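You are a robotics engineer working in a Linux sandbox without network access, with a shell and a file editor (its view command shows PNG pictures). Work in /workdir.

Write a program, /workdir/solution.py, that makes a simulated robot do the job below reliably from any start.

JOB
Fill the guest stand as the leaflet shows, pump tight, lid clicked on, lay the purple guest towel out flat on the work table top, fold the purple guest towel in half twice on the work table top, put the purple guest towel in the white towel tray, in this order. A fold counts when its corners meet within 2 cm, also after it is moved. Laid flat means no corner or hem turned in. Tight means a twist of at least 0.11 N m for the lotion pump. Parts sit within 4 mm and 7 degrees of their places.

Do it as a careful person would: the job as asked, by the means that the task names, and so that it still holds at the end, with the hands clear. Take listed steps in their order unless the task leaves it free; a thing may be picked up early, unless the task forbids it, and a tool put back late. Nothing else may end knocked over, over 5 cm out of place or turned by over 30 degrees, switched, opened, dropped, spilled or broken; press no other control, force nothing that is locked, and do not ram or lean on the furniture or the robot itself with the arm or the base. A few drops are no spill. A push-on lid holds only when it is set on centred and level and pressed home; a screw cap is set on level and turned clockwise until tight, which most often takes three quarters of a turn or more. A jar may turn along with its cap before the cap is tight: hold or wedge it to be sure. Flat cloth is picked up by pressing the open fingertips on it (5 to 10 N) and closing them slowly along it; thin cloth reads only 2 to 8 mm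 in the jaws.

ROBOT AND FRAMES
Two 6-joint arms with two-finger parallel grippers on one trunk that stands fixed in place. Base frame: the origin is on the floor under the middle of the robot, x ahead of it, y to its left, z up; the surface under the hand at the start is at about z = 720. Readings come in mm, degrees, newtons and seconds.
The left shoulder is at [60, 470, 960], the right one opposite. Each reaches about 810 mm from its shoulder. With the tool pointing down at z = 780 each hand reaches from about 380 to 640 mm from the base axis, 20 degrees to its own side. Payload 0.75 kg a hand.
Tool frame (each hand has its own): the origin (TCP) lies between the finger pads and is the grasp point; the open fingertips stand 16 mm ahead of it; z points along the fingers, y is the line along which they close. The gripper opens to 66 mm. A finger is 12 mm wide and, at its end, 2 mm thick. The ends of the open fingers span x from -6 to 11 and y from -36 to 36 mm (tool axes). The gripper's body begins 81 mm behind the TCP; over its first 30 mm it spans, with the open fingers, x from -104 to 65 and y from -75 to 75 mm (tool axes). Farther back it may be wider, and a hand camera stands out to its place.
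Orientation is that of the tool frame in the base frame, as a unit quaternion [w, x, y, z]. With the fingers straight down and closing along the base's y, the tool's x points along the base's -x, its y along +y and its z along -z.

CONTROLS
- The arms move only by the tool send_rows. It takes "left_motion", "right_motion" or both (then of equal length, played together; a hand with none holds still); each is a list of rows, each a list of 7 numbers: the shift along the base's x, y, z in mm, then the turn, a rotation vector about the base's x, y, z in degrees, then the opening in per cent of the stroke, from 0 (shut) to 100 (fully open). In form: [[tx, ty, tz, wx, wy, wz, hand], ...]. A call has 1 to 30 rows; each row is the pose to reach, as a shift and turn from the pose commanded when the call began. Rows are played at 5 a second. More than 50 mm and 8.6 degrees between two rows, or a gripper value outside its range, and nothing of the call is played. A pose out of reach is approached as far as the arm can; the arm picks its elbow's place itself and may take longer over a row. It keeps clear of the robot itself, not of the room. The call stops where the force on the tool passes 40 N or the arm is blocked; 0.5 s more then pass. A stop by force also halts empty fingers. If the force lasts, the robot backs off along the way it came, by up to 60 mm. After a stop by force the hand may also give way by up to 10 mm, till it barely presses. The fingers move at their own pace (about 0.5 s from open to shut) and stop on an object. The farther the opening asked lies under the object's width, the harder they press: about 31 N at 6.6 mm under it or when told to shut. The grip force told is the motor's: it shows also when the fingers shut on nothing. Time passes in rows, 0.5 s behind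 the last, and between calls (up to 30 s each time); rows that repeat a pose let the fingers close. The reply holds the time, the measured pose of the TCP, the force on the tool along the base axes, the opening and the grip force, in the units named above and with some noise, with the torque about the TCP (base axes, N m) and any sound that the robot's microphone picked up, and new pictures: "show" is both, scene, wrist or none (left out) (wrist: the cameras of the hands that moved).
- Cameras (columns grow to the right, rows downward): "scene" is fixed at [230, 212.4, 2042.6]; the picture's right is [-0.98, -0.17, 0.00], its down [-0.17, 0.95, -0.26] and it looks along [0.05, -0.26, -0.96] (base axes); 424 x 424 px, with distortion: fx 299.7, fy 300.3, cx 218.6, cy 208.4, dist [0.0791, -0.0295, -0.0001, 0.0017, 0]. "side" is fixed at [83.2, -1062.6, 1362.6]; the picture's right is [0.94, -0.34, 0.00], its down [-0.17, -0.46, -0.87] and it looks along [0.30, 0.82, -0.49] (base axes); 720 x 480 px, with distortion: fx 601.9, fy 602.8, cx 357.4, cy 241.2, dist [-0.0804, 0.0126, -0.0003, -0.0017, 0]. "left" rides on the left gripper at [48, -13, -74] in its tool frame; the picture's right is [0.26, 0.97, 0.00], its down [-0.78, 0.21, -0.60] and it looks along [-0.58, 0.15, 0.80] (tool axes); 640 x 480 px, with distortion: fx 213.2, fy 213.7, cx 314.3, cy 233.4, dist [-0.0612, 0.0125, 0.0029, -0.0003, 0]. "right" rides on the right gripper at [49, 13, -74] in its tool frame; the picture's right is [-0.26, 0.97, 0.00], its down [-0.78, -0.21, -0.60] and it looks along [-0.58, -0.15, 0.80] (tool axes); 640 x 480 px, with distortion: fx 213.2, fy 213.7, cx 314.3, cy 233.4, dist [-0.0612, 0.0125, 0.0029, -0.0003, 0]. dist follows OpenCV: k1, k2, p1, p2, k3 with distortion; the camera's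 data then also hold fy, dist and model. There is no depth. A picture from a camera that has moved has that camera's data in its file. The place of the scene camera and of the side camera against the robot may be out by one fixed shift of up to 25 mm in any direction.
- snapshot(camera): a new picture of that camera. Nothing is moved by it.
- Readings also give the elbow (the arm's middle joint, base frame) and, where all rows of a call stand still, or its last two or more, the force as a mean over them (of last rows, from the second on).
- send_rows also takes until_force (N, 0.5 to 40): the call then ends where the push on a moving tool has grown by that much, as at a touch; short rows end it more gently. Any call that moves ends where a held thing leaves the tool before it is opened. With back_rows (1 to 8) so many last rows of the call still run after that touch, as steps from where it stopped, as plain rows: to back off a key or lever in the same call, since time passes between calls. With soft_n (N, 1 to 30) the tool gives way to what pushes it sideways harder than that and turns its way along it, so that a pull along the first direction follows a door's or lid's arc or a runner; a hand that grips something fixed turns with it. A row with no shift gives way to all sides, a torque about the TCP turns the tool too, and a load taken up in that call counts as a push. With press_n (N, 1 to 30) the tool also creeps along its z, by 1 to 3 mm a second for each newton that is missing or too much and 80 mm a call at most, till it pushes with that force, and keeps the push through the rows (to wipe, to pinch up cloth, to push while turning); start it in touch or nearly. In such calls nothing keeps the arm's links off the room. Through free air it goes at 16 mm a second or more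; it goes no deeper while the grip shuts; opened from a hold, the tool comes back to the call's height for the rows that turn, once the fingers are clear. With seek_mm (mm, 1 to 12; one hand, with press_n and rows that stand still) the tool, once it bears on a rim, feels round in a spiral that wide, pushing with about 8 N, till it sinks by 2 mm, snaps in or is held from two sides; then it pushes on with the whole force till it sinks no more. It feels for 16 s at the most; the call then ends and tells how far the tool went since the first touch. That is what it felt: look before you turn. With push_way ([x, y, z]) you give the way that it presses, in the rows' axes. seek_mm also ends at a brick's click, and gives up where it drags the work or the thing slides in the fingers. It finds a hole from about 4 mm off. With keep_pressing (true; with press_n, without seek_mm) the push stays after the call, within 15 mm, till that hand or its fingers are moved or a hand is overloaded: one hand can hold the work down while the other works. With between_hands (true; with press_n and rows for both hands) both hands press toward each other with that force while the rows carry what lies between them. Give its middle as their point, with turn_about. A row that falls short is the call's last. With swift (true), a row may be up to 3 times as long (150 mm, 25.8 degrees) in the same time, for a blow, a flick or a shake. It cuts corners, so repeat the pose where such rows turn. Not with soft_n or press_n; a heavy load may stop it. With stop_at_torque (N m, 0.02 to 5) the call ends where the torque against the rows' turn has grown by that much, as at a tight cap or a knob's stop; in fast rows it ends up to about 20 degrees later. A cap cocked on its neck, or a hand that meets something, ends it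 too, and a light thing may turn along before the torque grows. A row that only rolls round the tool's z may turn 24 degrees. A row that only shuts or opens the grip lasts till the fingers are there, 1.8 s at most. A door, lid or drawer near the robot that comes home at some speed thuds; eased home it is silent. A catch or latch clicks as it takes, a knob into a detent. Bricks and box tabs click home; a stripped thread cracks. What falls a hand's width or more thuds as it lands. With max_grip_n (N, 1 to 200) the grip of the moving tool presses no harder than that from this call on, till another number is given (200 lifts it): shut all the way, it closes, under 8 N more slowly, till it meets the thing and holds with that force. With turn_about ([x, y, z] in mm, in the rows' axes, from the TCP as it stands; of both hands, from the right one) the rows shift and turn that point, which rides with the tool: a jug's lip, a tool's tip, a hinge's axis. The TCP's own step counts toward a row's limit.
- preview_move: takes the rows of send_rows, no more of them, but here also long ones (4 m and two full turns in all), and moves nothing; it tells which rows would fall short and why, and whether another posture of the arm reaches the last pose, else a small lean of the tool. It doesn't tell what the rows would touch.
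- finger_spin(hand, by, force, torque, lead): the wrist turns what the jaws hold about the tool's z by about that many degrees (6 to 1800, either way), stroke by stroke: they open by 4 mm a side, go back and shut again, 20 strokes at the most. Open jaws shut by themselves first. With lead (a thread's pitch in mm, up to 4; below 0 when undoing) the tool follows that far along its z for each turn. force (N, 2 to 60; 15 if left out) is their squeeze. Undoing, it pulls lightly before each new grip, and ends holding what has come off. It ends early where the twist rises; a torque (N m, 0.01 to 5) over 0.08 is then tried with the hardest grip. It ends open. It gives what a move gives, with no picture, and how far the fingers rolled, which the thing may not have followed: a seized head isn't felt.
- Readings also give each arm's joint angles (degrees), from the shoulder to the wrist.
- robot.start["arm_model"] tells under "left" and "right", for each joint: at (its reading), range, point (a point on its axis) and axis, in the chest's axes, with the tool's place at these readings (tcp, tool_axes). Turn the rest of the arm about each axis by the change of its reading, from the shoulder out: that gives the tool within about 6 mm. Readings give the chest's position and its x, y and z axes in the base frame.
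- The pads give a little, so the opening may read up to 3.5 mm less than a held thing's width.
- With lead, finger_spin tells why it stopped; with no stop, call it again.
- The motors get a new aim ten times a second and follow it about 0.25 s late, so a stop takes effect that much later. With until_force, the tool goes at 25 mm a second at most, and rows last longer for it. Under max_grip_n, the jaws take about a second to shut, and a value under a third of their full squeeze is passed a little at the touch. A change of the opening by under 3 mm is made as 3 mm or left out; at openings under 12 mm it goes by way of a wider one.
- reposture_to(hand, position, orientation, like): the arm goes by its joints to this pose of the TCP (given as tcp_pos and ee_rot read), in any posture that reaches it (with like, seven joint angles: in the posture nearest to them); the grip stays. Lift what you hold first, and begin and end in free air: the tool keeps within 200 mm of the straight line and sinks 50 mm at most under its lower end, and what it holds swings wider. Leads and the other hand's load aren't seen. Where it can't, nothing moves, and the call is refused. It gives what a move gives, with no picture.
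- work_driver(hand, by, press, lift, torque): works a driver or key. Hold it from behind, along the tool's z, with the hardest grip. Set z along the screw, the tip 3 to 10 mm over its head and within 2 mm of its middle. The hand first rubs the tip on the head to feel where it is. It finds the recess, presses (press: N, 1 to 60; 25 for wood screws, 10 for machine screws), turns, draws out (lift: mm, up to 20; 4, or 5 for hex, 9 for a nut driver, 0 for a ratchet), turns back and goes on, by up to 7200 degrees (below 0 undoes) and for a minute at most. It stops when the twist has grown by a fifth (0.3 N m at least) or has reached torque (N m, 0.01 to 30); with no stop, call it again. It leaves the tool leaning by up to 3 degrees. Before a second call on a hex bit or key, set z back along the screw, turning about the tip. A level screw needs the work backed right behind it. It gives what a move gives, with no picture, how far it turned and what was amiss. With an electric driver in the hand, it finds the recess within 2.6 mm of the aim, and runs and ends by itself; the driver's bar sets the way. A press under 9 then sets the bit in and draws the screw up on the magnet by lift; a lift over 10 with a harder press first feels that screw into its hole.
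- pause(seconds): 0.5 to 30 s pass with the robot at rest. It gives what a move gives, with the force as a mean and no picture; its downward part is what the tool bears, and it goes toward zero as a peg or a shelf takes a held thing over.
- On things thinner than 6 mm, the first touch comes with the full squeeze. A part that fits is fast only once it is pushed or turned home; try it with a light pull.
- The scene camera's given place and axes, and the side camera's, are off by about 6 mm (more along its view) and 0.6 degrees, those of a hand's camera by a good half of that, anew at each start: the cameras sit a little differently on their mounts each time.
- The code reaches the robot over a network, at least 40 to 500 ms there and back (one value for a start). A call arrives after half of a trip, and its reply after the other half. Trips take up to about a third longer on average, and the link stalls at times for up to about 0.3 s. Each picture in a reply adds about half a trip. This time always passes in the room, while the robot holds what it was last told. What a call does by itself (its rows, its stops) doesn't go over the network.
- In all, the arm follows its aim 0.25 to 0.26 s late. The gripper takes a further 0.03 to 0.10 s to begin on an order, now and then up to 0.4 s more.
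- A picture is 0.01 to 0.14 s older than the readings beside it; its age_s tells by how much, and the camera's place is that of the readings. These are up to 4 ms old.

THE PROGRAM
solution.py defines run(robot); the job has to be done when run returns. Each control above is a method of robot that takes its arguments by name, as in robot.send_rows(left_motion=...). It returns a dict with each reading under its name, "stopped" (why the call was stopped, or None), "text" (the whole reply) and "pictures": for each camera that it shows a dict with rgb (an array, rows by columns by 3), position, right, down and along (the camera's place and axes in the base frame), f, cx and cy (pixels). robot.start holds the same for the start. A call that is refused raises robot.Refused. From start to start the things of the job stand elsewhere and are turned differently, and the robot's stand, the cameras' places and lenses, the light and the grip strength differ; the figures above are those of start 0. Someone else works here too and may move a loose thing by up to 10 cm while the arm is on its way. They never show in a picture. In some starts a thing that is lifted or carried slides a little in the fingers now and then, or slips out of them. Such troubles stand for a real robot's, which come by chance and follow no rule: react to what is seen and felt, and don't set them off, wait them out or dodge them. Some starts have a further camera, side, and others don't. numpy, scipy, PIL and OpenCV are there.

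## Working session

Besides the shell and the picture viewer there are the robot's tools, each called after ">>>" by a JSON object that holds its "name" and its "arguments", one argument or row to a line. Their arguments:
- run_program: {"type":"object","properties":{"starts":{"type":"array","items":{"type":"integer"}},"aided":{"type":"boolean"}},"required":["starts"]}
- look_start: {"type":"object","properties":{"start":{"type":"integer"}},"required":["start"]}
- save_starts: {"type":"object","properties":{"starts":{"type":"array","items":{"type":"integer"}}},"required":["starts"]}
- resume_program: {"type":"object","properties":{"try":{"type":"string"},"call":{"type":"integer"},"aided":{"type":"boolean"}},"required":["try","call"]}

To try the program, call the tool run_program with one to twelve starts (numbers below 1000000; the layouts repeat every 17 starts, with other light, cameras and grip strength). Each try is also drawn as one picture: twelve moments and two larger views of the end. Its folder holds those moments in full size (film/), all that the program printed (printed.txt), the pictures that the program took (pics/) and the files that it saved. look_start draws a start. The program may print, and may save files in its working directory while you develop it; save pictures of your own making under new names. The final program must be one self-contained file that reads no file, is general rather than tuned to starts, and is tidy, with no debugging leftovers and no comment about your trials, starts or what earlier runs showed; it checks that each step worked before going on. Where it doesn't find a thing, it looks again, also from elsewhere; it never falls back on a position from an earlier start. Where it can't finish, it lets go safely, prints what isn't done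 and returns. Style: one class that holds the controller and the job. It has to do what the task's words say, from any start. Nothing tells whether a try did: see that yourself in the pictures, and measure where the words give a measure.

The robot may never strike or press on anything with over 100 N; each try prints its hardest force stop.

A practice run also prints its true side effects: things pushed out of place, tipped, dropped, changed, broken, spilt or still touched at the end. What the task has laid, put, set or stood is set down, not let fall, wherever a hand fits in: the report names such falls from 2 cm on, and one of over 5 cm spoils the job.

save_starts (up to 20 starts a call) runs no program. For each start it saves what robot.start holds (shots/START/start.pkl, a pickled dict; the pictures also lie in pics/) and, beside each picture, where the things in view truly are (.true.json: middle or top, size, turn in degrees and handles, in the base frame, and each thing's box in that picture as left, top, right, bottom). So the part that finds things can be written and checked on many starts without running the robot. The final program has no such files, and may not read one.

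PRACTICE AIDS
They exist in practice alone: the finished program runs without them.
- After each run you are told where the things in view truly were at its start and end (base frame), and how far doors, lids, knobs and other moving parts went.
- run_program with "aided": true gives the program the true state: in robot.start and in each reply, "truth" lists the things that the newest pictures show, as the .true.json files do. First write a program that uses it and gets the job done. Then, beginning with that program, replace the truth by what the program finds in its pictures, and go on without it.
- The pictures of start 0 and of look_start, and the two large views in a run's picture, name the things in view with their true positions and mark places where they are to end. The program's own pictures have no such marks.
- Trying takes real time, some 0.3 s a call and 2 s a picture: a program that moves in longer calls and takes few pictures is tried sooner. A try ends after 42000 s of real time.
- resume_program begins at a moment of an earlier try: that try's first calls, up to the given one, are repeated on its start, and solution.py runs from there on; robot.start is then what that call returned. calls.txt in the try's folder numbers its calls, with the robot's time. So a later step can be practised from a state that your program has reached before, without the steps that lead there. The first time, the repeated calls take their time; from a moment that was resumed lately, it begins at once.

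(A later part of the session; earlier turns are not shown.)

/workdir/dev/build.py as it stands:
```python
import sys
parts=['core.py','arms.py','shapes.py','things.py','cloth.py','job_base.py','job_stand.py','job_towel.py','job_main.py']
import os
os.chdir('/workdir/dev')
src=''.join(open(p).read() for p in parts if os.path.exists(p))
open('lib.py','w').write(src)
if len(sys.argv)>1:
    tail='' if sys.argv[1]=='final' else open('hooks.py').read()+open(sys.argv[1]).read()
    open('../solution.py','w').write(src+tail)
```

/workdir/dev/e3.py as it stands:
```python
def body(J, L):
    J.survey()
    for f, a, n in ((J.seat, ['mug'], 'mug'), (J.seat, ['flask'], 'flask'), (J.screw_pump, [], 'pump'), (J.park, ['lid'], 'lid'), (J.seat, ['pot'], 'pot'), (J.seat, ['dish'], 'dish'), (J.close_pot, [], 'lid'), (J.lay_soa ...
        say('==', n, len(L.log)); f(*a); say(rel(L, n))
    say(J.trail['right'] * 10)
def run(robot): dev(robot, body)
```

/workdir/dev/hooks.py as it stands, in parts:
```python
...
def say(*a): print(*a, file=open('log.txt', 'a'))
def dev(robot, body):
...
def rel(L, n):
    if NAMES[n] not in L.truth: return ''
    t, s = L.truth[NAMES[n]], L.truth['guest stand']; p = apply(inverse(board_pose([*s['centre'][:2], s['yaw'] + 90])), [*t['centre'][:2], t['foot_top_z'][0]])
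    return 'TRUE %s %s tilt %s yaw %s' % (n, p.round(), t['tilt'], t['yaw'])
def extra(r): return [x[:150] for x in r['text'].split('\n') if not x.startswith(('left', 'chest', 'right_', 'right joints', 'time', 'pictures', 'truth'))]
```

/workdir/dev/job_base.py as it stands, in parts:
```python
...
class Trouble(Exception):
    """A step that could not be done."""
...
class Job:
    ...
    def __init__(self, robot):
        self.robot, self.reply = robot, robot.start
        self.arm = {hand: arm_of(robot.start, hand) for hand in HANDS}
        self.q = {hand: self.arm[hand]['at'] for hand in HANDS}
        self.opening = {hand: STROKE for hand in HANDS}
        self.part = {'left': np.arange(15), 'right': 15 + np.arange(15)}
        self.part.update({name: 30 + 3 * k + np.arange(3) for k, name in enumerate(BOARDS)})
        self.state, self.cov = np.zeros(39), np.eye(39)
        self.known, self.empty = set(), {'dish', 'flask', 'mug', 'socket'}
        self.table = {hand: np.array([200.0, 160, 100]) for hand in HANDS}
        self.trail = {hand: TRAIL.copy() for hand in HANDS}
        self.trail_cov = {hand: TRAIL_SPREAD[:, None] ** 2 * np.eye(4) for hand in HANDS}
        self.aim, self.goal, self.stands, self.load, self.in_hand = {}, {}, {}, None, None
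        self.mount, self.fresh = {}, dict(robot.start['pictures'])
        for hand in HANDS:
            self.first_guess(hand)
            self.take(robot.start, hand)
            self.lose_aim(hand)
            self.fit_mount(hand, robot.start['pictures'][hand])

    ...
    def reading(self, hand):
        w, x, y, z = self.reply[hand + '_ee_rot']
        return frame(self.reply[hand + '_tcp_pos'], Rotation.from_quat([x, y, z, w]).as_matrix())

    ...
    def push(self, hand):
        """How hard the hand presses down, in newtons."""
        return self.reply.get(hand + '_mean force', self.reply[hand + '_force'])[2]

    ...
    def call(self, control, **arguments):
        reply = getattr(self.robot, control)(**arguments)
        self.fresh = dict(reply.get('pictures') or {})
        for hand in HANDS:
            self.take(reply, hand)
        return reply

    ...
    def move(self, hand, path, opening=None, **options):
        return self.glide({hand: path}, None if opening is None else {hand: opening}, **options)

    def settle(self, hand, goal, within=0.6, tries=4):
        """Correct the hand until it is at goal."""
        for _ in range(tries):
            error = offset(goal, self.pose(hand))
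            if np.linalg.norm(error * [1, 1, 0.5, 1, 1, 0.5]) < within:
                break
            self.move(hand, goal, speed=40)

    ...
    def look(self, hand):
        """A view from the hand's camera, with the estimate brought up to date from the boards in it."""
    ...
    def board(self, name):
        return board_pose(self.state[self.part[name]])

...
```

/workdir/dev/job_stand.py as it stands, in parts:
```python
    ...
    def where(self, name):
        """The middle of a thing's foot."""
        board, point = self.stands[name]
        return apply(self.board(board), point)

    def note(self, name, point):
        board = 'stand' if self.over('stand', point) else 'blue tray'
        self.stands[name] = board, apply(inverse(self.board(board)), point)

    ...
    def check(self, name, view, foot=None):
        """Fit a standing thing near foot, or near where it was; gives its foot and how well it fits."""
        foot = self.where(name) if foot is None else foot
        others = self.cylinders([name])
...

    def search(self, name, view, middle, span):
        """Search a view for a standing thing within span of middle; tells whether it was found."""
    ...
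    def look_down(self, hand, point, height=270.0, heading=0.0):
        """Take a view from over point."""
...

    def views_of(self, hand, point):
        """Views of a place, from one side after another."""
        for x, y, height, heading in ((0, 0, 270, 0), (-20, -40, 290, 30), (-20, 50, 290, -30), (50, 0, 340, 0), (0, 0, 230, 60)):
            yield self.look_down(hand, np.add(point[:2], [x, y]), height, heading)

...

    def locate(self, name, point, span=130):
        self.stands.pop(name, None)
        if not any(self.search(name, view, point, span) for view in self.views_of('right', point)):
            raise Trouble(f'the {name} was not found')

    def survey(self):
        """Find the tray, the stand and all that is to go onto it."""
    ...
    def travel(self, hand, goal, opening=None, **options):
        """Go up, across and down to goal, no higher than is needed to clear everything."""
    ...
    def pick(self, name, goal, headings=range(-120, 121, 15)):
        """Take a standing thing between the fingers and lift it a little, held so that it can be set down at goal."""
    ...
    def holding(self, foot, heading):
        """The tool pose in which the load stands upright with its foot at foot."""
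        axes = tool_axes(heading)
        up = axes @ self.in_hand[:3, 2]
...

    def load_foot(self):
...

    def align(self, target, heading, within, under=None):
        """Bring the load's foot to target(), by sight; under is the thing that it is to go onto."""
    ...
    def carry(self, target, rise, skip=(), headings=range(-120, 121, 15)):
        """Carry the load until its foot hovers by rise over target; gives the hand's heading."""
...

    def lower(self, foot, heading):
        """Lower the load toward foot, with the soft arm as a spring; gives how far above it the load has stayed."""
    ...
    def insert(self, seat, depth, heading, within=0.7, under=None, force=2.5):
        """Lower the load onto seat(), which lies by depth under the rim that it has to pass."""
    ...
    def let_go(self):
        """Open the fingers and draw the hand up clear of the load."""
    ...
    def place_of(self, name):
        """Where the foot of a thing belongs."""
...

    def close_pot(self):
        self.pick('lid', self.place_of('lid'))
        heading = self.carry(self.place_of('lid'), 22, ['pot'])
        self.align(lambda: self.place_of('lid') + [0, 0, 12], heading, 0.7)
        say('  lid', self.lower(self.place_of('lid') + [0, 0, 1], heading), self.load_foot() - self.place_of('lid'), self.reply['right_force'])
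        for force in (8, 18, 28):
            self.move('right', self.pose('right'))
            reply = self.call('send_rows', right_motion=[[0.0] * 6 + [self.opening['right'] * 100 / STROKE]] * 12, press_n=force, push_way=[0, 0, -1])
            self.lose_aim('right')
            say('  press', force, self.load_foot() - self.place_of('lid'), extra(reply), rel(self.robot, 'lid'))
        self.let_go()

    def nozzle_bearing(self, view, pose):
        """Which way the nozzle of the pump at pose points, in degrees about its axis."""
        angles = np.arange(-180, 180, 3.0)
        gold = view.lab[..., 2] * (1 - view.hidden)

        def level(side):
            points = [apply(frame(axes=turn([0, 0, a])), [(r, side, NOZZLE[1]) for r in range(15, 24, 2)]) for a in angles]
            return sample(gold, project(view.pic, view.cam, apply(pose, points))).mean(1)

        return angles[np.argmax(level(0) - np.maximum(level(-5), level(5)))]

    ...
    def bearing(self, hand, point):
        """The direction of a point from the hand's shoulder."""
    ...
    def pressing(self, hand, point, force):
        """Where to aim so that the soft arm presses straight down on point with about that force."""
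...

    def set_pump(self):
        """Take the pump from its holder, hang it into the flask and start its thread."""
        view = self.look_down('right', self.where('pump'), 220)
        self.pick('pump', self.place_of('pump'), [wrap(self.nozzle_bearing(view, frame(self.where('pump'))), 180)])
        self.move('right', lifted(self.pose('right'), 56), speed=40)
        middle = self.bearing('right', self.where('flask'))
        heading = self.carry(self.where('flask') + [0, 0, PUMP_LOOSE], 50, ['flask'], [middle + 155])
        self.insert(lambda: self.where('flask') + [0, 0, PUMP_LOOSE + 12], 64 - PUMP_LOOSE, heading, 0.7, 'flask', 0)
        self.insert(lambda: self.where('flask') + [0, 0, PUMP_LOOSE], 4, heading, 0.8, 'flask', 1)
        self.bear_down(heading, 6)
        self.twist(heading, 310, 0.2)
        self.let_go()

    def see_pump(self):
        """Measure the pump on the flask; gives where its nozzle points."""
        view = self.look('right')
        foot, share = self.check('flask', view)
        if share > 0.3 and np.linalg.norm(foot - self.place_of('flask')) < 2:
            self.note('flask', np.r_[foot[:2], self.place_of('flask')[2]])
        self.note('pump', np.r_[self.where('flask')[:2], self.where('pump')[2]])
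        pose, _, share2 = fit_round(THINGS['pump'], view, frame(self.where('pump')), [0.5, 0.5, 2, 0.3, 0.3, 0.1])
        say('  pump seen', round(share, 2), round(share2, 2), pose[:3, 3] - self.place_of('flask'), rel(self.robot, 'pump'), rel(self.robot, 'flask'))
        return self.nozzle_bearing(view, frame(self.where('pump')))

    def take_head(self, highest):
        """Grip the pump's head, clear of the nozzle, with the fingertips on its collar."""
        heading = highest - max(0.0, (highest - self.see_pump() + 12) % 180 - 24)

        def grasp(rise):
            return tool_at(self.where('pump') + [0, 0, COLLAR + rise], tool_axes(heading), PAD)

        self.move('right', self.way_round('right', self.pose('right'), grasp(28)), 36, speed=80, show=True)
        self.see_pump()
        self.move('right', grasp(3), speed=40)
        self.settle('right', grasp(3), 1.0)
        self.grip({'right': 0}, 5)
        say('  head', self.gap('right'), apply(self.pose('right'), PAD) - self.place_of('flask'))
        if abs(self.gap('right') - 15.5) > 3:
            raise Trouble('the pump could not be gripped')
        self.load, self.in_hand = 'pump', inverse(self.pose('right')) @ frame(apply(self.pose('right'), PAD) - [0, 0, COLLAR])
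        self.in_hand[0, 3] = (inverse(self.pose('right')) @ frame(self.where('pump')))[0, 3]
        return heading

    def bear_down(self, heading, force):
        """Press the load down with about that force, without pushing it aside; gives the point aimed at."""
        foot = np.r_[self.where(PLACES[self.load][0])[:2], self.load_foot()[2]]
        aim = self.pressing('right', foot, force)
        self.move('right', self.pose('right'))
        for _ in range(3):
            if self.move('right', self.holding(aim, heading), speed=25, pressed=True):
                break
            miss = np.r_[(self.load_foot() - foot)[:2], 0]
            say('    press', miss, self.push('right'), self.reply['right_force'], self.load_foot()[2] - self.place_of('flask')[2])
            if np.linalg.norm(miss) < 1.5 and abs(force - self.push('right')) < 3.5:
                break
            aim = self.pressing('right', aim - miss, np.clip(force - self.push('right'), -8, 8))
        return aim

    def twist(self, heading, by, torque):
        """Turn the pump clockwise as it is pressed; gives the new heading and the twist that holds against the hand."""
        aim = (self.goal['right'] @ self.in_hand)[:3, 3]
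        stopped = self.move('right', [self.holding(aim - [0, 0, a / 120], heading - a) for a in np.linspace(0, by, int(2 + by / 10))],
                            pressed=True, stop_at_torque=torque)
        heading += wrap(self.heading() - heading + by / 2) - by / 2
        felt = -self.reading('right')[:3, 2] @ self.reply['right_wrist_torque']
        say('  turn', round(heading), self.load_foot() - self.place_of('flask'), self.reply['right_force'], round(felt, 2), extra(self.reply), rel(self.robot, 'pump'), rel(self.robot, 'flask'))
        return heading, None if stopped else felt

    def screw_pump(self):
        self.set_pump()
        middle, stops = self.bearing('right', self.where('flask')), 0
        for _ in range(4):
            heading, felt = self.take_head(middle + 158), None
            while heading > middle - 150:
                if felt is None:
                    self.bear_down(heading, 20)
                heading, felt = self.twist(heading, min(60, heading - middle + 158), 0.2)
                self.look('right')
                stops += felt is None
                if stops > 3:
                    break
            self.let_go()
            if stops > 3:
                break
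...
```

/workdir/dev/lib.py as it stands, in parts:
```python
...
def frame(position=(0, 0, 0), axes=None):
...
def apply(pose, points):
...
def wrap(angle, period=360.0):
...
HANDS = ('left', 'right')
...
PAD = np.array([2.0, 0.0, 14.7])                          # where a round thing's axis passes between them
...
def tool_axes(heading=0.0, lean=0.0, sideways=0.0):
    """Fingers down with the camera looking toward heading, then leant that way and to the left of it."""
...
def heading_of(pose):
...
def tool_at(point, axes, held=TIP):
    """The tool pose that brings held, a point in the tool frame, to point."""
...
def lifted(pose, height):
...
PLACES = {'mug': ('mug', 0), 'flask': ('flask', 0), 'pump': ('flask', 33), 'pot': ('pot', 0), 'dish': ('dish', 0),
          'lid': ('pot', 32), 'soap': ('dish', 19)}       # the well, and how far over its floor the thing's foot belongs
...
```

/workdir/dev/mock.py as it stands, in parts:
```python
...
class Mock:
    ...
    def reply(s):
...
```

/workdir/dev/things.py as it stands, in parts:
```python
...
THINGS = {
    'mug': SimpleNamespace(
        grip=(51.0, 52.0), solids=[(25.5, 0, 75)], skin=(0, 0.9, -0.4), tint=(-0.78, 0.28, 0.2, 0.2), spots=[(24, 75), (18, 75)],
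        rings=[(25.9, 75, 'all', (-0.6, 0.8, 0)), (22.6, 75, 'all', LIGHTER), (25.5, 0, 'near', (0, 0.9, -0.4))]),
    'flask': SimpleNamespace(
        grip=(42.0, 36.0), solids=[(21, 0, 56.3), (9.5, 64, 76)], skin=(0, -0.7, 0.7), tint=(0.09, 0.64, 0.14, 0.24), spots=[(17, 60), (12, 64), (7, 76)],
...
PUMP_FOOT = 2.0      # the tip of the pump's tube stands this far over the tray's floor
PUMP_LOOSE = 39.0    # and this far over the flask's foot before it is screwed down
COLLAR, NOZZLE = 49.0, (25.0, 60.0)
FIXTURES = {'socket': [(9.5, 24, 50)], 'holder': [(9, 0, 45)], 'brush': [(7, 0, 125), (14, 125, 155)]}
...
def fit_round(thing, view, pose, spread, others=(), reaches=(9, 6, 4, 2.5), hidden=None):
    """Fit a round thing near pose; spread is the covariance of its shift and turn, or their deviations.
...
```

```bash
cd /workdir/dev && python3 - <<'E'
s=open('job_stand.py').read()
a=s.index("    def set_pump(self"); b=s.index("    def see_pump(self")
s=s[:a]+'''    def set_pump(self):
        """Take the pump from its holder, hang it into the flask and start its thread."""
        view = self.locate('pump', self.where('pump'), 110, 210)
        self.note('holder', self.where('pump') - [0, 0, PUMP_FOOT])
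        nozzle = wrap(self.nozzle_bearing(view, frame(self.where('pump'))), 180)
        self.pick('pump', self.place_of('pump'), [nozzle + side for side in (0, -20, 20)])
        self.move('right', lifted(self.pose('right'), 56), speed=40)

        def neck(rise=0.0):
            return self.where('flask') + [0, 0, PUMP_LOOSE + rise]

        heading = self.carry(neck(), 50, ['flask'], [self.bearing('right', neck()) + 155])
        self.insert(lambda: neck(12), 64 - PUMP_LOOSE, heading, 0.7, 'flask', 0)
        for _ in range(3):
            self.align(lambda: neck(9), heading, 0.9, 'flask')
            if self.lower(neck(-2), heading) < 4.8:
                break
        self.bear_down(heading, 6)
        self.twist(heading, 310)
        self.let_go()

'''+s[b:]
a=s.index("    def see_pump(self"); b=s.index("    def take_head(self")
s=s[:a]+'''    def see_pump(self):
        """Measure the pump on the flask; gives where its nozzle points."""
        view = self.look('right')
        foot, share = self.check('flask', view)
        if share > 0.3 and np.linalg.norm(foot - self.place_of('flask')) < 2.5:
            self.note('flask', np.r_[foot[:2], self.place_of('flask')[2]])
        guess = np.r_[self.where('flask')[:2], self.where('pump')[2]]
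        pose, _, share = fit_round(THINGS['pump'], view, frame(guess), [0.5, 0.5, 2, 0.3, 0.3, 0.1])
        say('  pump seen', round(share, 2), pose[:3, 3] - self.place_of('flask'), rel(self.robot, 'pump'), rel(self.robot, 'flask'))
        height = np.clip(pose[2, 3] - self.where('flask')[2], PLACES['pump'][1], PUMP_LOOSE)
        self.note('pump', self.where('flask') + [0, 0, height] if share > 0.5 else guess)
        return self.nozzle_bearing(view, frame(self.where('pump')))

'''+s[b:]
s=s.replace("""        self.move('right', grasp(3), speed=40)
        self.settle('right', grasp(3), 1.0)""","""        self.move('right', grasp(1.5), speed=40)
        self.settle('right', grasp(1.5), 1.2)""")
s=s.replace("frame(apply(self.pose('right'), PAD) - [0, 0, COLLAR])","frame(np.r_[apply(self.pose('right'), PAD)[:2], self.where('pump')[2]])")
a=s.index("    def bear_down(self")
s=s[:a]+'''    def bear_down(self, heading, force):
        """Press the load down with about that force, without pushing it aside."""
        foot = np.r_[self.where(PLACES[self.load][0])[:2], self.load_foot()[2]]
        pads, aim = apply(self.holding(foot, heading), PAD), self.pressing('right', foot, force)
        self.move('right', self.pose('right'))
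        for _ in range(3):
            if self.move('right', self.holding(aim, heading), speed=25, pressed=True):
                break
            miss = (apply(self.pose('right'), PAD) - pads) * [1, 1, 0]
            say('    press', miss, self.reply['right_force'], self.load_foot()[2] - foot[2], extra(self.reply))
            if np.linalg.norm(miss) < 1.5 and abs(force - self.push('right')) < 3.5:
                break
            aim = self.pressing('right', aim - miss, np.clip(force - self.push('right'), -8, 8))

    def twist(self, heading, by):
        """Turn the pump clockwise as it is pressed; gives the new heading and whether the pump resists."""
        aim = (self.goal['right'] @ self.in_hand)[:3, 3]
        stopped = self.move('right', [self.holding(aim - [0, 0, a / 120], heading - a) for a in np.linspace(0, by, int(2 + by / 10))],
                            pressed=True, stop_at_torque=TWIST)
        heading += wrap(self.heading() - heading + by / 2) - by / 2
        felt = -self.reading('right')[:3, 2] @ self.reply['right_wrist_torque']
        say('  turn', round(heading), self.load_foot() - self.place_of('flask'), self.reply['right_force'], round(felt, 2), bool(stopped))
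        return heading, bool(stopped) or felt > TWIST

    def screw_pump(self):
        """Screw the pump down until it sits low and resists again and again; pressing holds the flask still."""
        middle = self.bearing('right', self.where('flask'))
        for force in (14, 18, 20, 22, 24, 26, 26):
            heading, resisted = self.take_head(middle + 158), 0
            self.bear_down(heading, force)
            while heading > middle - 150 and resisted < 3:
                heading, resists = self.twist(heading, min(50, heading - middle + 158))
                resisted = (resisted + 1) * resists
                if resists and resisted < 3:
                    self.bear_down(heading, force + 2)
            self.let_go()
            self.see_pump()
            if resisted > 2 and self.where('pump')[2] < self.place_of('pump')[2] + 2:
                return
        raise Trouble('the pump would not get tight')

    def face_nozzle(self):
        """Turn the flask in its well, by the pump, until the nozzle points to the front as in the leaflet."""
        middle = self.bearing('right', self.where('flask'))
        for _ in range(3):
            by = (self.see_pump() - heading_of(self.board('stand')) - 180 + 20) % 360 - 20
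            say('  nozzle off', by)
            if abs(by) < 6:
                return
            heading = self.take_head(middle + min(158, by / 2 + 90))
            foot, by = self.load_foot(), min(by, heading - middle + 158)
            self.move('right', [self.holding(foot, heading - a) for a in np.linspace(0, by, int(2 + abs(by) / 10))])
            self.let_go()
'''
s=s.replace('''    def locate(self, name, point, span=130):
        self.stands.pop(name, None)
        if not any(self.search(name, view, point, span) for view in self.views_of('right', point)):
            raise Trouble(f'the {name} was not found')
''','''    def locate(self, name, point, span=130, height=270):
        """Find a standing thing anew; gives the view that showed it."""
        self.stands.pop(name, None)
        for view in self.views_of('right', point, height):
            if self.search(name, view, point, span):
                return view
        raise Trouble(f'the {name} was not found')
''')
s=s.replace('''    def views_of(self, hand, point):
        """Views of a place, from one side after another."""
        for x, y, height, heading in ((0, 0, 270, 0),''','''    def views_of(self, hand, point, first=270):
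        """Views of a place, from one side after another."""
        for x, y, height, heading in ((0, 0, first, 0),''')
a=s.index("    def close_pot(self"); b=s.index("    def nozzle_bearing")
s=s[:a]+'''    def close_pot(self):
        """Set the lid on the pot and press it home."""
        self.pick('lid', self.place_of('lid'))

        def rim(rise=0.0):
            return self.where('pot') + [0, 0, PLACES['lid'][1] + rise]

        heading = self.carry(rim(), 22, ['pot'])
        for _ in range(4):
            self.align(lambda: rim(12), heading, 0.7, 'pot')
            if self.lower(rim(2), heading) < 3.5:
                for force in (12, 22, 28):
                    self.heard = ''
                    self.bear_down(heading, force)
                    say('  lid', force, self.load_foot() - rim(), self.heard)
                    if self.heard:
                        return self.let_go()
            self.move('right', self.holding(rim(13), heading), speed=40, show=True)
        raise Trouble('the lid would not click on')

'''+s[b:]
open('job_stand.py','w').write(s)
s=open('job_base.py').read()
s=s.replace("""        self.fresh = dict(reply.get('pictures') or {})
        for hand in HANDS:""","""        self.fresh = dict(reply.get('pictures') or {})
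        self.heard += ''.join(line for line in reply['text'].splitlines() if line.startswith('heard'))
        for hand in HANDS:""")
s=s.replace("self.mount, self.fresh = {}, dict(robot.start['pictures'])","self.mount, self.fresh, self.heard = {}, dict(robot.start['pictures']), ''")
open('job_base.py','w').write(s)
s=open('things.py').read()
s=s.replace("COLLAR, NOZZLE = 49.0,","TWIST = 0.16         # N m at which the pump is taken to be tight\nCOLLAR, NOZZLE = 49.0,")
open('things.py','w').write(s)
open('e3.py','w').write('''def body(J, L):
    J.survey()
    for f, a, n in ((J.seat, ['mug'], 'mug'), (J.seat, ['flask'], 'flask'), (J.set_pump, [], 'pump'), (J.screw_pump, [], 'pump'), (J.face_nozzle, [], 'pump'), (J.park, ['lid'], 'lid'), (J.seat, ['pot'], 'pot'), (J.seat, ['dish'], 'dish'), (J.close_pot, [], 'lid'), (J.lay_soap, [], 'soap')):
        say('==', n, len(L.log)); f(*a); say(rel(L, n))
    T = J.look_down('right', J.board('blue tray')[:3, 3] - [40, 0, 0], 200)
    for hd, ln in ((0, 0), (90, 0), (-90, 0), (180, 0), (0, -25)):
        J.travel('right', tool_at(apply(J.board('blue tray'), [-45, -16, 75]), tool_axes(hd * 0.85, ln)), 66, show=True); J.look('right')
def run(robot): dev(robot, body)
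''')
E
python3 build.py e3.py
```

```text
(no output)
```

>>> {"name": "run_program", "arguments": {
  "starts": [0,6],
  "aided": true
}}

```text
start 0: the program ran to its end; ended at 475 s after 244 calls; force stops 0; side effects: none; picture: runs/018_start0/film.png
truly, at the start (base frame, mm): guest stand middle [510.0, -390.0, 745.0], turned -90.0 degrees; round soap dish middle [369.0, -325.0, 739.0], turned -94.0 degrees; round rose soap middle [304.0, -321.0, 736.0], turned -94.0 degrees; tooth mug middle [365.0, -398.0, 763.0], turned -94.0 degrees; guest toothbrush middle [263.0, -408.0, 736.0], turned -4.0 degrees; lotion flask middle [301.0, -378.0, 763.0], turned -94.0 degrees; cotton wool pot middle [302.0, -439.0, 745.0], turned -94.0 degrees; lotion pump middle [351.0, -479.0, 759.0], turned -94.0 degrees; wooden pot lid middle [478.0, -442.0, 756.0], turned -90.0 degrees; purple guest towel middle [426.0, -70.0, 739.0], its own corners [[344.0, 19.0, 724.0], [419.0, -93.0, 723.0], [344.0, -180.0, 723.0], [556.0, -42.0, 723.0]], 30% lying open; work table top top [600.0, -38.0, 720.0], turned -90.0 degrees; guest towel tray top [456.0, 278.0, 725.0], turned -85.0 degrees; toiletries tray middle [317.0, -397.0, 745.0], turned -94.0 degrees; white towel tray middle [456.0, 278.0, 735.0], turned -85.0 degrees
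truly, at the end (base frame, mm): guest stand middle [511.0, -390.0, 745.0], turned -90.0 degrees; round soap dish middle [476.0, -349.0, 744.0], turned -123.0 degrees; round rose soap middle [478.0, -348.0, 760.0], turned -112.0 degrees; tooth mug middle [540.0, -394.0, 768.0], turned -95.0 degrees; guest toothbrush middle [263.0, -409.0, 736.0], turned -4.0 degrees; lotion flask middle [541.0, -321.0, 768.0], turned -126.0 degrees; cotton wool pot middle [479.0, -442.0, 750.0], turned -48.0 degrees; lotion pump middle [535.0, -321.0, 795.0], turned -87.0 degrees; wooden pot lid middle [479.0, -442.0, 774.0], turned -101.0 degrees; purple guest towel middle [426.0, -70.0, 739.0], its own corners [[344.0, 19.0, 724.0], [419.0, -93.0, 723.0], [344.0, -180.0, 723.0], [556.0, -42.0, 723.0]], 30% lying open; work table top top [600.0, -38.0, 720.0], turned -90.0 degrees; guest towel tray top [456.0, 278.0, 725.0], turned -85.0 degrees; toiletries tray middle [317.0, -397.0, 745.0], turned -94.0 degrees; muddy handkerchief middle [97.0, -782.0, 761.0], its own corners [[217.0, -702.0, 761.0], [24.0, -662.0, 761.0], [-17.0, -857.0, 761.0], [176.0, -897.0, 761.0]], 100% lying open; white towel tray middle [456.0, 278.0, 735.0], turned -85.0 degrees; damp guest towel middle [452.0, -822.0, 775.0], its own corners [[543.0, -791.0, 763.0], [444.0, -736.0, 763.0], [294.0, -914.0, 763.0], [549.0, -928.0, 764.0]], 49% lying open

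start 6: the program ran to its end; ended at 496 s after 235 calls; force stops 0; side effects: none; picture: runs/018_start6/film.png
truly, at the start (base frame, mm): guest stand middle [560.0, -390.0, 745.0], turned -90.0 degrees; round soap dish middle [416.0, -316.0, 739.0], turned -89.0 degrees; round rose soap middle [351.0, -317.0, 736.0], turned -89.0 degrees; tooth mug middle [419.0, -389.0, 763.0], turned -89.0 degrees; guest toothbrush middle [318.0, -409.0, 736.0], turned 1.0 degrees; lotion flask middle [354.0, -374.0, 763.0], turned -89.0 degrees; cotton wool pot middle [360.0, -435.0, 745.0], turned -89.0 degrees; lotion pump middle [412.0, -471.0, 759.0], turned -89.0 degrees; wooden pot lid middle [528.0, -442.0, 756.0], turned -90.0 degrees; purple guest towel middle [476.0, -70.0, 739.0], its own corners [[394.0, 19.0, 724.0], [469.0, -93.0, 723.0], [394.0, -180.0, 723.0], [606.0, -42.0, 723.0]], 30% lying open; work table top top [650.0, -38.0, 720.0], turned -90.0 degrees; guest towel tray top [455.0, 297.0, 725.0], turned -102.0 degrees; toiletries tray middle [371.0, -392.0, 745.0], turned -89.0 degrees; white towel tray middle [455.0, 297.0, 735.0], turned -102.0 degrees
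truly, at the end (base frame, mm): guest stand middle [559.0, -390.0, 745.0], turned -90.0 degrees; round soap dish middle [524.0, -348.0, 744.0], turned -104.0 degrees; round rose soap middle [526.0, -347.0, 760.0], turned -89.0 degrees; tooth mug middle [588.0, -392.0, 768.0], turned -88.0 degrees; guest toothbrush middle [318.0, -408.0, 736.0], turned 1.0 degrees; lotion flask middle [588.0, -321.0, 768.0], turned -149.0 degrees; cotton wool pot middle [529.0, -441.0, 750.0], turned -45.0 degrees; lotion pump middle [583.0, -321.0, 795.0], turned -87.0 degrees; wooden pot lid middle [529.0, -441.0, 774.0], turned -103.0 degrees; purple guest towel middle [476.0, -70.0, 739.0], its own corners [[394.0, 19.0, 724.0], [469.0, -93.0, 723.0], [394.0, -180.0, 723.0], [606.0, -42.0, 723.0]], 30% lying open; work table top top [650.0, -38.0, 720.0], turned -90.0 degrees; guest towel tray top [455.0, 297.0, 725.0], turned -102.0 degrees; toiletries tray middle [371.0, -392.0, 745.0], turned -89.0 degrees; white towel tray middle [455.0, 297.0, 735.0], turned -102.0 degrees; damp guest towel middle [502.0, -822.0, 775.0], its own corners [[593.0, -791.0, 763.0], [494.0, -736.0, 763.0], [344.0, -914.0, 763.0], [599.0, -928.0, 764.0]], 49% lying open
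```

```bash
cd /workdir && for s in 0 6; do sed -n '/== pump/,$p' runs/018_start$s/log.txt | grep -v '^    [lut]' | grep -v 'aligned\|lowered\|    press.*\[\]\|  head' | sed 's/TRUE //g; s/tilt //g; s/yaw //g; s/np.float64//' | cut -c1-200; done
```

```text
== pump 34
  seated [ 1.4 -0.7 -2. ] [6.6, 1.7, -1.1]
  turn -138 [-0.6  0.8 36.4] [-3.5, -0.9, -0.3] -0.08 False
pump [34. 72. 47.] 0 123.0
== pump 57
  pump seen 0.56 [-1.1 -0.4 39. ] pump [34. 72. 47.] 0 123.0 flask [29. 70. 10.] 0 -62.0
  pump seen 0.78 [-0.7 -0.5 36.8] pump [34. 72. 47.] 0 123.0 flask [29. 70. 10.] 0 -62.0
  turn -8 [ 0.6  0.1 35.9] [-0.8, 0.0, 9.4] 0.1 False
  turn -57 [ 1.   0.7 35.1] [4.2, 0.6, 13.8] 0.09 False
  turn -107 [ 1.6  0.8 34.4] [2.8, 1.5, 10.7] 0.12 False
  turn -141 [ 2.2  0.7 33.9] [4.1, 1.3, 13.4] 0.08 False
  pump seen 0.44 [-0.9 -0.6 35.1] pump [25. 67. 46.] 0 -59.0 flask [30. 70. 10.] 0 -64.0
  pump seen 0.55 [-0.2 -0.1 33.5] pump [25. 67. 46.] 0 -59.0 flask [30. 70. 10.] 0 -64.0
  pump seen 0.76 [-0.1 -0.3 34.1] pump [25. 67. 46.] 0 -59.0 flask [30. 70. 10.] 0 -64.0
  turn -8 [ 2.5 -0.2 32.9] [-1.1, -0.9, 16.4] 0.07 False
  turn -58 [ 2.8  0.2 32.8] [2.8, 0.5, 16.7] 0.12 False
  turn -108 [ 2.9  0.6 32.2] [-1.8, -1.3, 16.5] 0.13 False
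  turn -141 [ 3.2  1.  31.7] [-2.6, -1.0, 15.6] 0.09 False
  pump seen 0.38 [ 0.9  0.1 32.6] pump [36. 73. 44.] 0 118.0 flask [31. 71. 10.] 0 -66.0
  pump seen 0.4 [ 0.7  0.3 32.5] pump [36. 73. 44.] 0 118.0 flask [31. 71. 10.] 0 -66.0
  pump seen 0.78 [ 0.7  0.3 33.8] pump [36. 73. 44.] 0 118.0 flask [31. 71. 10.] 0 -66.0
  turn -13 [ 4.3  0.  33.7] [-2.7, -0.2, 18.6] 0.06 False
  turn -63 [ 4.3  0.8 33.4] [-0.9, 0.2, 21.0] 0.14 False
  turn -112 [ 4.   1.3 32.8] [-1.5, -1.5, 19.3] 0.26 False
  turn -116 [ 4.3  1.4 32.9] [-2.2, 0.3, 5.5] -0.12 True
  turn -117 [ 3.7  0.5 32.9] [2.6, 0.7, 4.0] -0.11 True
  pump seen 0.73 [ 0.6  0.5 35.3] pump [28. 66. 43.] 0 -33.0 flask [31. 71. 10.] 0 -72.0
  pump seen 0.76 [ 0.8  0.7 36.5] pump [28. 66. 43.] 0 -33.0 flask [31. 71. 10.] 0 -72.0
  pump seen 0.75 [-0.1 -0.3 34.7] pump [28. 66. 43.] 0 -33.0 flask [31. 71. 10.] 0 -72.0
  turn 61 [ 3.2  0.4 34. ] [-0.3, -0.2, 4.4] -0.16 True
  turn 49 [ 3.1  0.2 33.8] [-0.9, 0.8, 6.1] -0.13 True
  turn 48 [ 3.4  0.3 34. ] [-1.1, 0.6, 6.0] -0.16 True
  pump seen 0.69 [-0.1 -0.3 34.1] pump [28. 67. 43.] 0 -44.0 flask [31. 70. 10.] 0 -83.0
pump [28. 67. 43.] 0 -44.0
== pump 131
  pump seen 0.74 [-0.2 -0.3 33.8] pump [28. 67. 43.] 0 -44.0 flask [31. 70. 10.] 0 -83.0
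  nozzle off 49.482489261744206
  pump seen 0.74 [-0.3 -0.3 33.9] pump [28. 67. 43.] 0 -44.0 flask [31. 70. 10.] 0 -83.0
  pump seen 0.7 [ 0.1 -0.2 33.5] pump [28. 67. 43.] 0 -44.0 flask [31. 70. 10.] 0 -83.0
  pump seen 0.64 [-0.1  0.4 33.4] pump [26. 71. 43.] 0 -94.0 flask [31. 71. 10.] 0 -133.0
  nozzle off -7.5313323770453735
  pump seen 0.68 [-0.4  0.6 34.1] pump [26. 71. 43.] 0 -94.0 flask [31. 71. 10.] 0 -133.0
  pump seen 0.66 [ 0.3  0.5 33.2] pump [26. 71. 43.] 0 -94.0 flask [31. 71. 10.] 0 -133.0
  pump seen 0.83 [ 0.5 -1.2 31.5] pump [25. 69. 43.] 0 -87.0 flask [30. 69. 10.] 0 -126.0
  nozzle off -1.509313902165104
pump [25. 69. 43.] 0 -87.0
== lid 151
  parked 5.233026339932167
lid [-144.  -14.    5.] 0 -103.0
== pot 164
  seated [-0.3  0.2  0.2] [-4.9, 0.4, 1.7]
check (array([ 470.2, -446. ,  730.4]), (0.8157894736842105)) [ 471.2 -446.1  730. ]
pot [-32. -52.  10.] 0 -50.0
== dish 179
  seated [-0.5 -0.8 -0.3] [1.2, -0.3, 4.2]
check (array([ 471.6, -353.4,  730. ]), (0.9369369369369369)) [ 472.9 -351.9  730. ]
dish [-34.  41.  10.] 0 -123.0
== lid 196
    press [-0.1  0.3 -0. ] [-2.1, 0.0, 17.9] -2.5902247172280113 ['heard: snap']
  lid 12 [0.5 0.  0.3] heard: snap
lid [-32. -52.  42.] 0 -101.0
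== soap 219
  seated [ 1.2  0.1 -0.8] [0.6, -0.1, 5.8]
soap [-33.  42.  29.] 0 -112.0
== pump 44
  seated [ 0.2  0.7 -3.8] [10.4, 3.1, -0.8]
  turn -139 [-2.3  0.7 36.2] [-9.7, -3.0, -0.5] 0.01 False
pump [33. 74. 47.] 0 127.0
== pump 72
  pump seen 0.89 [-2.1  1.  37.4] pump [33. 74. 47.] 0 127.0 flask [29. 71. 10.] 0 -71.0
  pump seen 0.74 [-1.5  1.  37. ] pump [33. 74. 47.] 0 127.0 flask [29. 71. 10.] 0 -71.0
  turn 2 [ 0.1  1.3 36.4] [-5.5, -2.1, 9.0] 0.04 False
  turn -48 [ 0.6  1.5 35.5] [6.2, 0.4, 10.2] 0.06 False
  turn -98 [ 1.8  2.8 34.8] [7.3, 1.6, 13.9] 0.04 False
  turn -142 [ 1.9  2.4 34. ] [10.4, 2.7, 11.3] 0.02 False
  pump seen 0.87 [-1.   1.1 35.6] pump [25. 69. 46.] 0 -64.0 flask [30. 71. 10.] 0 -74.0
  pump seen 0.89 [-0.5  1.4 36.5] pump [25. 69. 46.] 0 -64.0 flask [30. 71. 10.] 0 -74.0
  pump seen 0.74 [-0.3  0.8 35.7] pump [25. 69. 46.] 0 -64.0 flask [30. 71. 10.] 0 -74.0
  turn -10 [ 2.2  1.8 34.8] [7.3, 1.5, 15.5] 0.05 False
  turn -60 [ 2.2  2.5 33.8] [5.6, 1.7, 15.6] 0.05 False
  turn -110 [ 2.5  2.1 33.1] [-2.3, -1.2, 14.5] -0.01 False
  turn -142 [ 2.9  2.2 32.5] [1.2, 0.1, 11.9] -0.04 False
  pump seen 0.79 [-0.3  1.1 34.4] pump [35. 73. 44.] 0 116.0 flask [30. 71. 10.] 0 -76.0
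  pump seen 0.79 [-0.3  1.1 34.8] pump [35. 73. 44.] 0 116.0 flask [30. 71. 10.] 0 -76.0
  pump seen 0.7 [-0.2  0.8 34.2] pump [35. 73. 44.] 0 116.0 flask [30. 71. 10.] 0 -76.0
  turn -14 [ 2.9  1.9 32.9] [3.5, 1.6, 15.7] 0.05 False
  turn -64 [ 3.2  2.5 32.1] [7.7, 1.4, 17.4] 0.03 False
  turn -113 [ 3.2  0.5 30.7] [6.8, 1.7, 16.5] 0.09 False
  turn -142 [ 3.7  0.4 30.1] [5.8, 1.2, 16.0] 0.12 False
  pump seen 0.53 [ 0.2 -0.1 32. ] pump [26. 66. 43.] 0 -54.0 flask [30. 70. 10.] 0 -122.0
  pump seen 0.77 [ 0.2 -0.1 34. ] pump [26. 66. 43.] 0 -54.0 flask [30. 70. 10.] 0 -122.0
  pump seen 0.76 [-0.1 -0.7 33.6] pump [26. 66. 43.] 0 -54.0 flask [30. 70. 10.] 0 -122.0
  turn 38 [ 1.9  1.  31.5] [1.8, 2.2, 4.0] -0.06 True
  turn 25 [ 2.6  0.  31.3] [9.0, 3.0, 4.1] -0.09 True
  turn 19 [ 3.5  0.6 31.4] [-1.2, -0.4, 4.2] -0.08 True
  pump seen 0.72 [ 0.1 -0.2 32.9] pump [25. 68. 43.] 0 -75.0 flask [31. 70. 10.] 0 -137.0
pump [25. 68. 43.] 0 -75.0
== pump 145
  pump seen 0.74 [-0.  -0.2 33.3] pump [25. 68. 43.] 0 -75.0 flask [31. 70. 10.] 0 -137.0
  nozzle off 11.947467889452241
  pump seen 0.74 [ 0.1 -0.2 33.2] pump [25. 68. 43.] 0 -75.0 flask [31. 70. 10.] 0 -137.0
  pump seen 0.8 [ 0.1 -0.2 33.2] pump [25. 68. 43.] 0 -75.0 flask [31. 70. 10.] 0 -137.0
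  pump seen 0.76 [-1.6 -0.8 33.2] pump [24. 69. 43.] 0 -87.0 flask [29. 69. 10.] 0 -149.0
  nozzle off -0.01082296356992174
pump [24. 69. 43.] 0 -87.0
== lid 155
  parked 3.4795224811979324
lid [-139.   -5.    5.] 0 -105.0
== pot 165
  seated [ 0.2  0.2 -0.5] [-2.5, 0.7, 7.7]
check (array([ 526.8, -445.1,  730.1]), (0.8245614035087719)) [ 527.4 -445.2  730. ]
pot [-30. -52.  10.] 0 -44.0
== dish 184
  seated [-1.7 -0.4 -0.7] [-2.5, -0.7, 6.4]
check (array([ 523.3, -351.4,  729.8]), (0.9369369369369369)) [ 525.7 -351.4  730. ]
dish [-35.  42.  10.] 0 -104.0
== lid 196
    press [ 1.3  0.5 -0. ] [3.0, -0.2, 13.1] -2.0035740245865554 ['heard: snap']
  lid 12 [1.7 0.5 0.2] heard: snap
lid [-30. -51.  42.] 0 -103.0
== soap 213
  seated [ 0.8  1.3 -0.8] [4.0, 0.4, 1.5]
soap [-33.  43.  29.] 0 -89.0
```

```bash
cd /workdir; ls dev runs; wc -l dev/*.py
```

```text
dev:
arms.py
build.py
core.py
dv.py
e1.py
e2.py
e3.py
e4.py
hooks.py
job_base.py
job_stand.py
lg.py
lib.py
mock.py
mount.pkl
shapes.py
stand.pkl
t1.py
t10.py
t11.py
t12.py
t13.py
t14.py
t15.py
t16.py
t17.py
t18.py
t19.py
t2.py
t20.py
t21.py
t22.py
t23.py
t24.py
t25.py
t26.py
t27.py
t28.py
t29.py
t3.py
t30.py
t31.py
t32.py
t4.py
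t5.py
t6.py
t7.py
t8.py
t9.py
things.py
vis0.py

runs:
002_start1
003_start0
003_start3
003_start6
003_start7
004_start0
005_start3
006_start0
006_start4
007_start0
007_start4
008_start0
008_start5
009_start0
009_start5
010_start0
010_start3
011_start0
011_start3
012_start0
012_start3
013_start0
013_start3
014_start0
015_start0
015_start6
016_start0
016_start6
017_start0
017_start6
018_start0
018_start6
    84 dev/arms.py
     9 dev/build.py
   208 dev/core.py
    35 dev/dv.py
    32 dev/e1.py
    15 dev/e2.py
     8 dev/e3.py
     5 dev/e4.py
    37 dev/hooks.py
   264 dev/job_base.py
   483 dev/job_stand.py
    30 dev/lg.py
  1276 dev/lib.py
    32 dev/mock.py
    84 dev/shapes.py
    10 dev/t1.py
    19 dev/t10.py
    18 dev/t11.py
     9 dev/t12.py
    13 dev/t13.py
    16 dev/t14.py
     5 dev/t15.py
    15 dev/t16.py
     4 dev/t17.py
    17 dev/t18.py
    15 dev/t19.py
    16 dev/t2.py
    17 dev/t20.py
    31 dev/t21.py
    10 dev/t22.py
    19 dev/t23.py
    18 dev/t24.py
     4 dev/t25.py
    13 dev/t26.py
    10 dev/t27.py
    41 dev/t28.py
    22 dev/t29.py
    15 dev/t3.py
    12 dev/t30.py
    19 dev/t31.py
    23 dev/t32.py
    17 dev/t4.py
    10 dev/t5.py
    44 dev/t6.py
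    38 dev/t7.py
    18 dev/t8.py
    26 dev/t9.py
   153 dev/things.py
    33 dev/vis0.py
  3352 total
```

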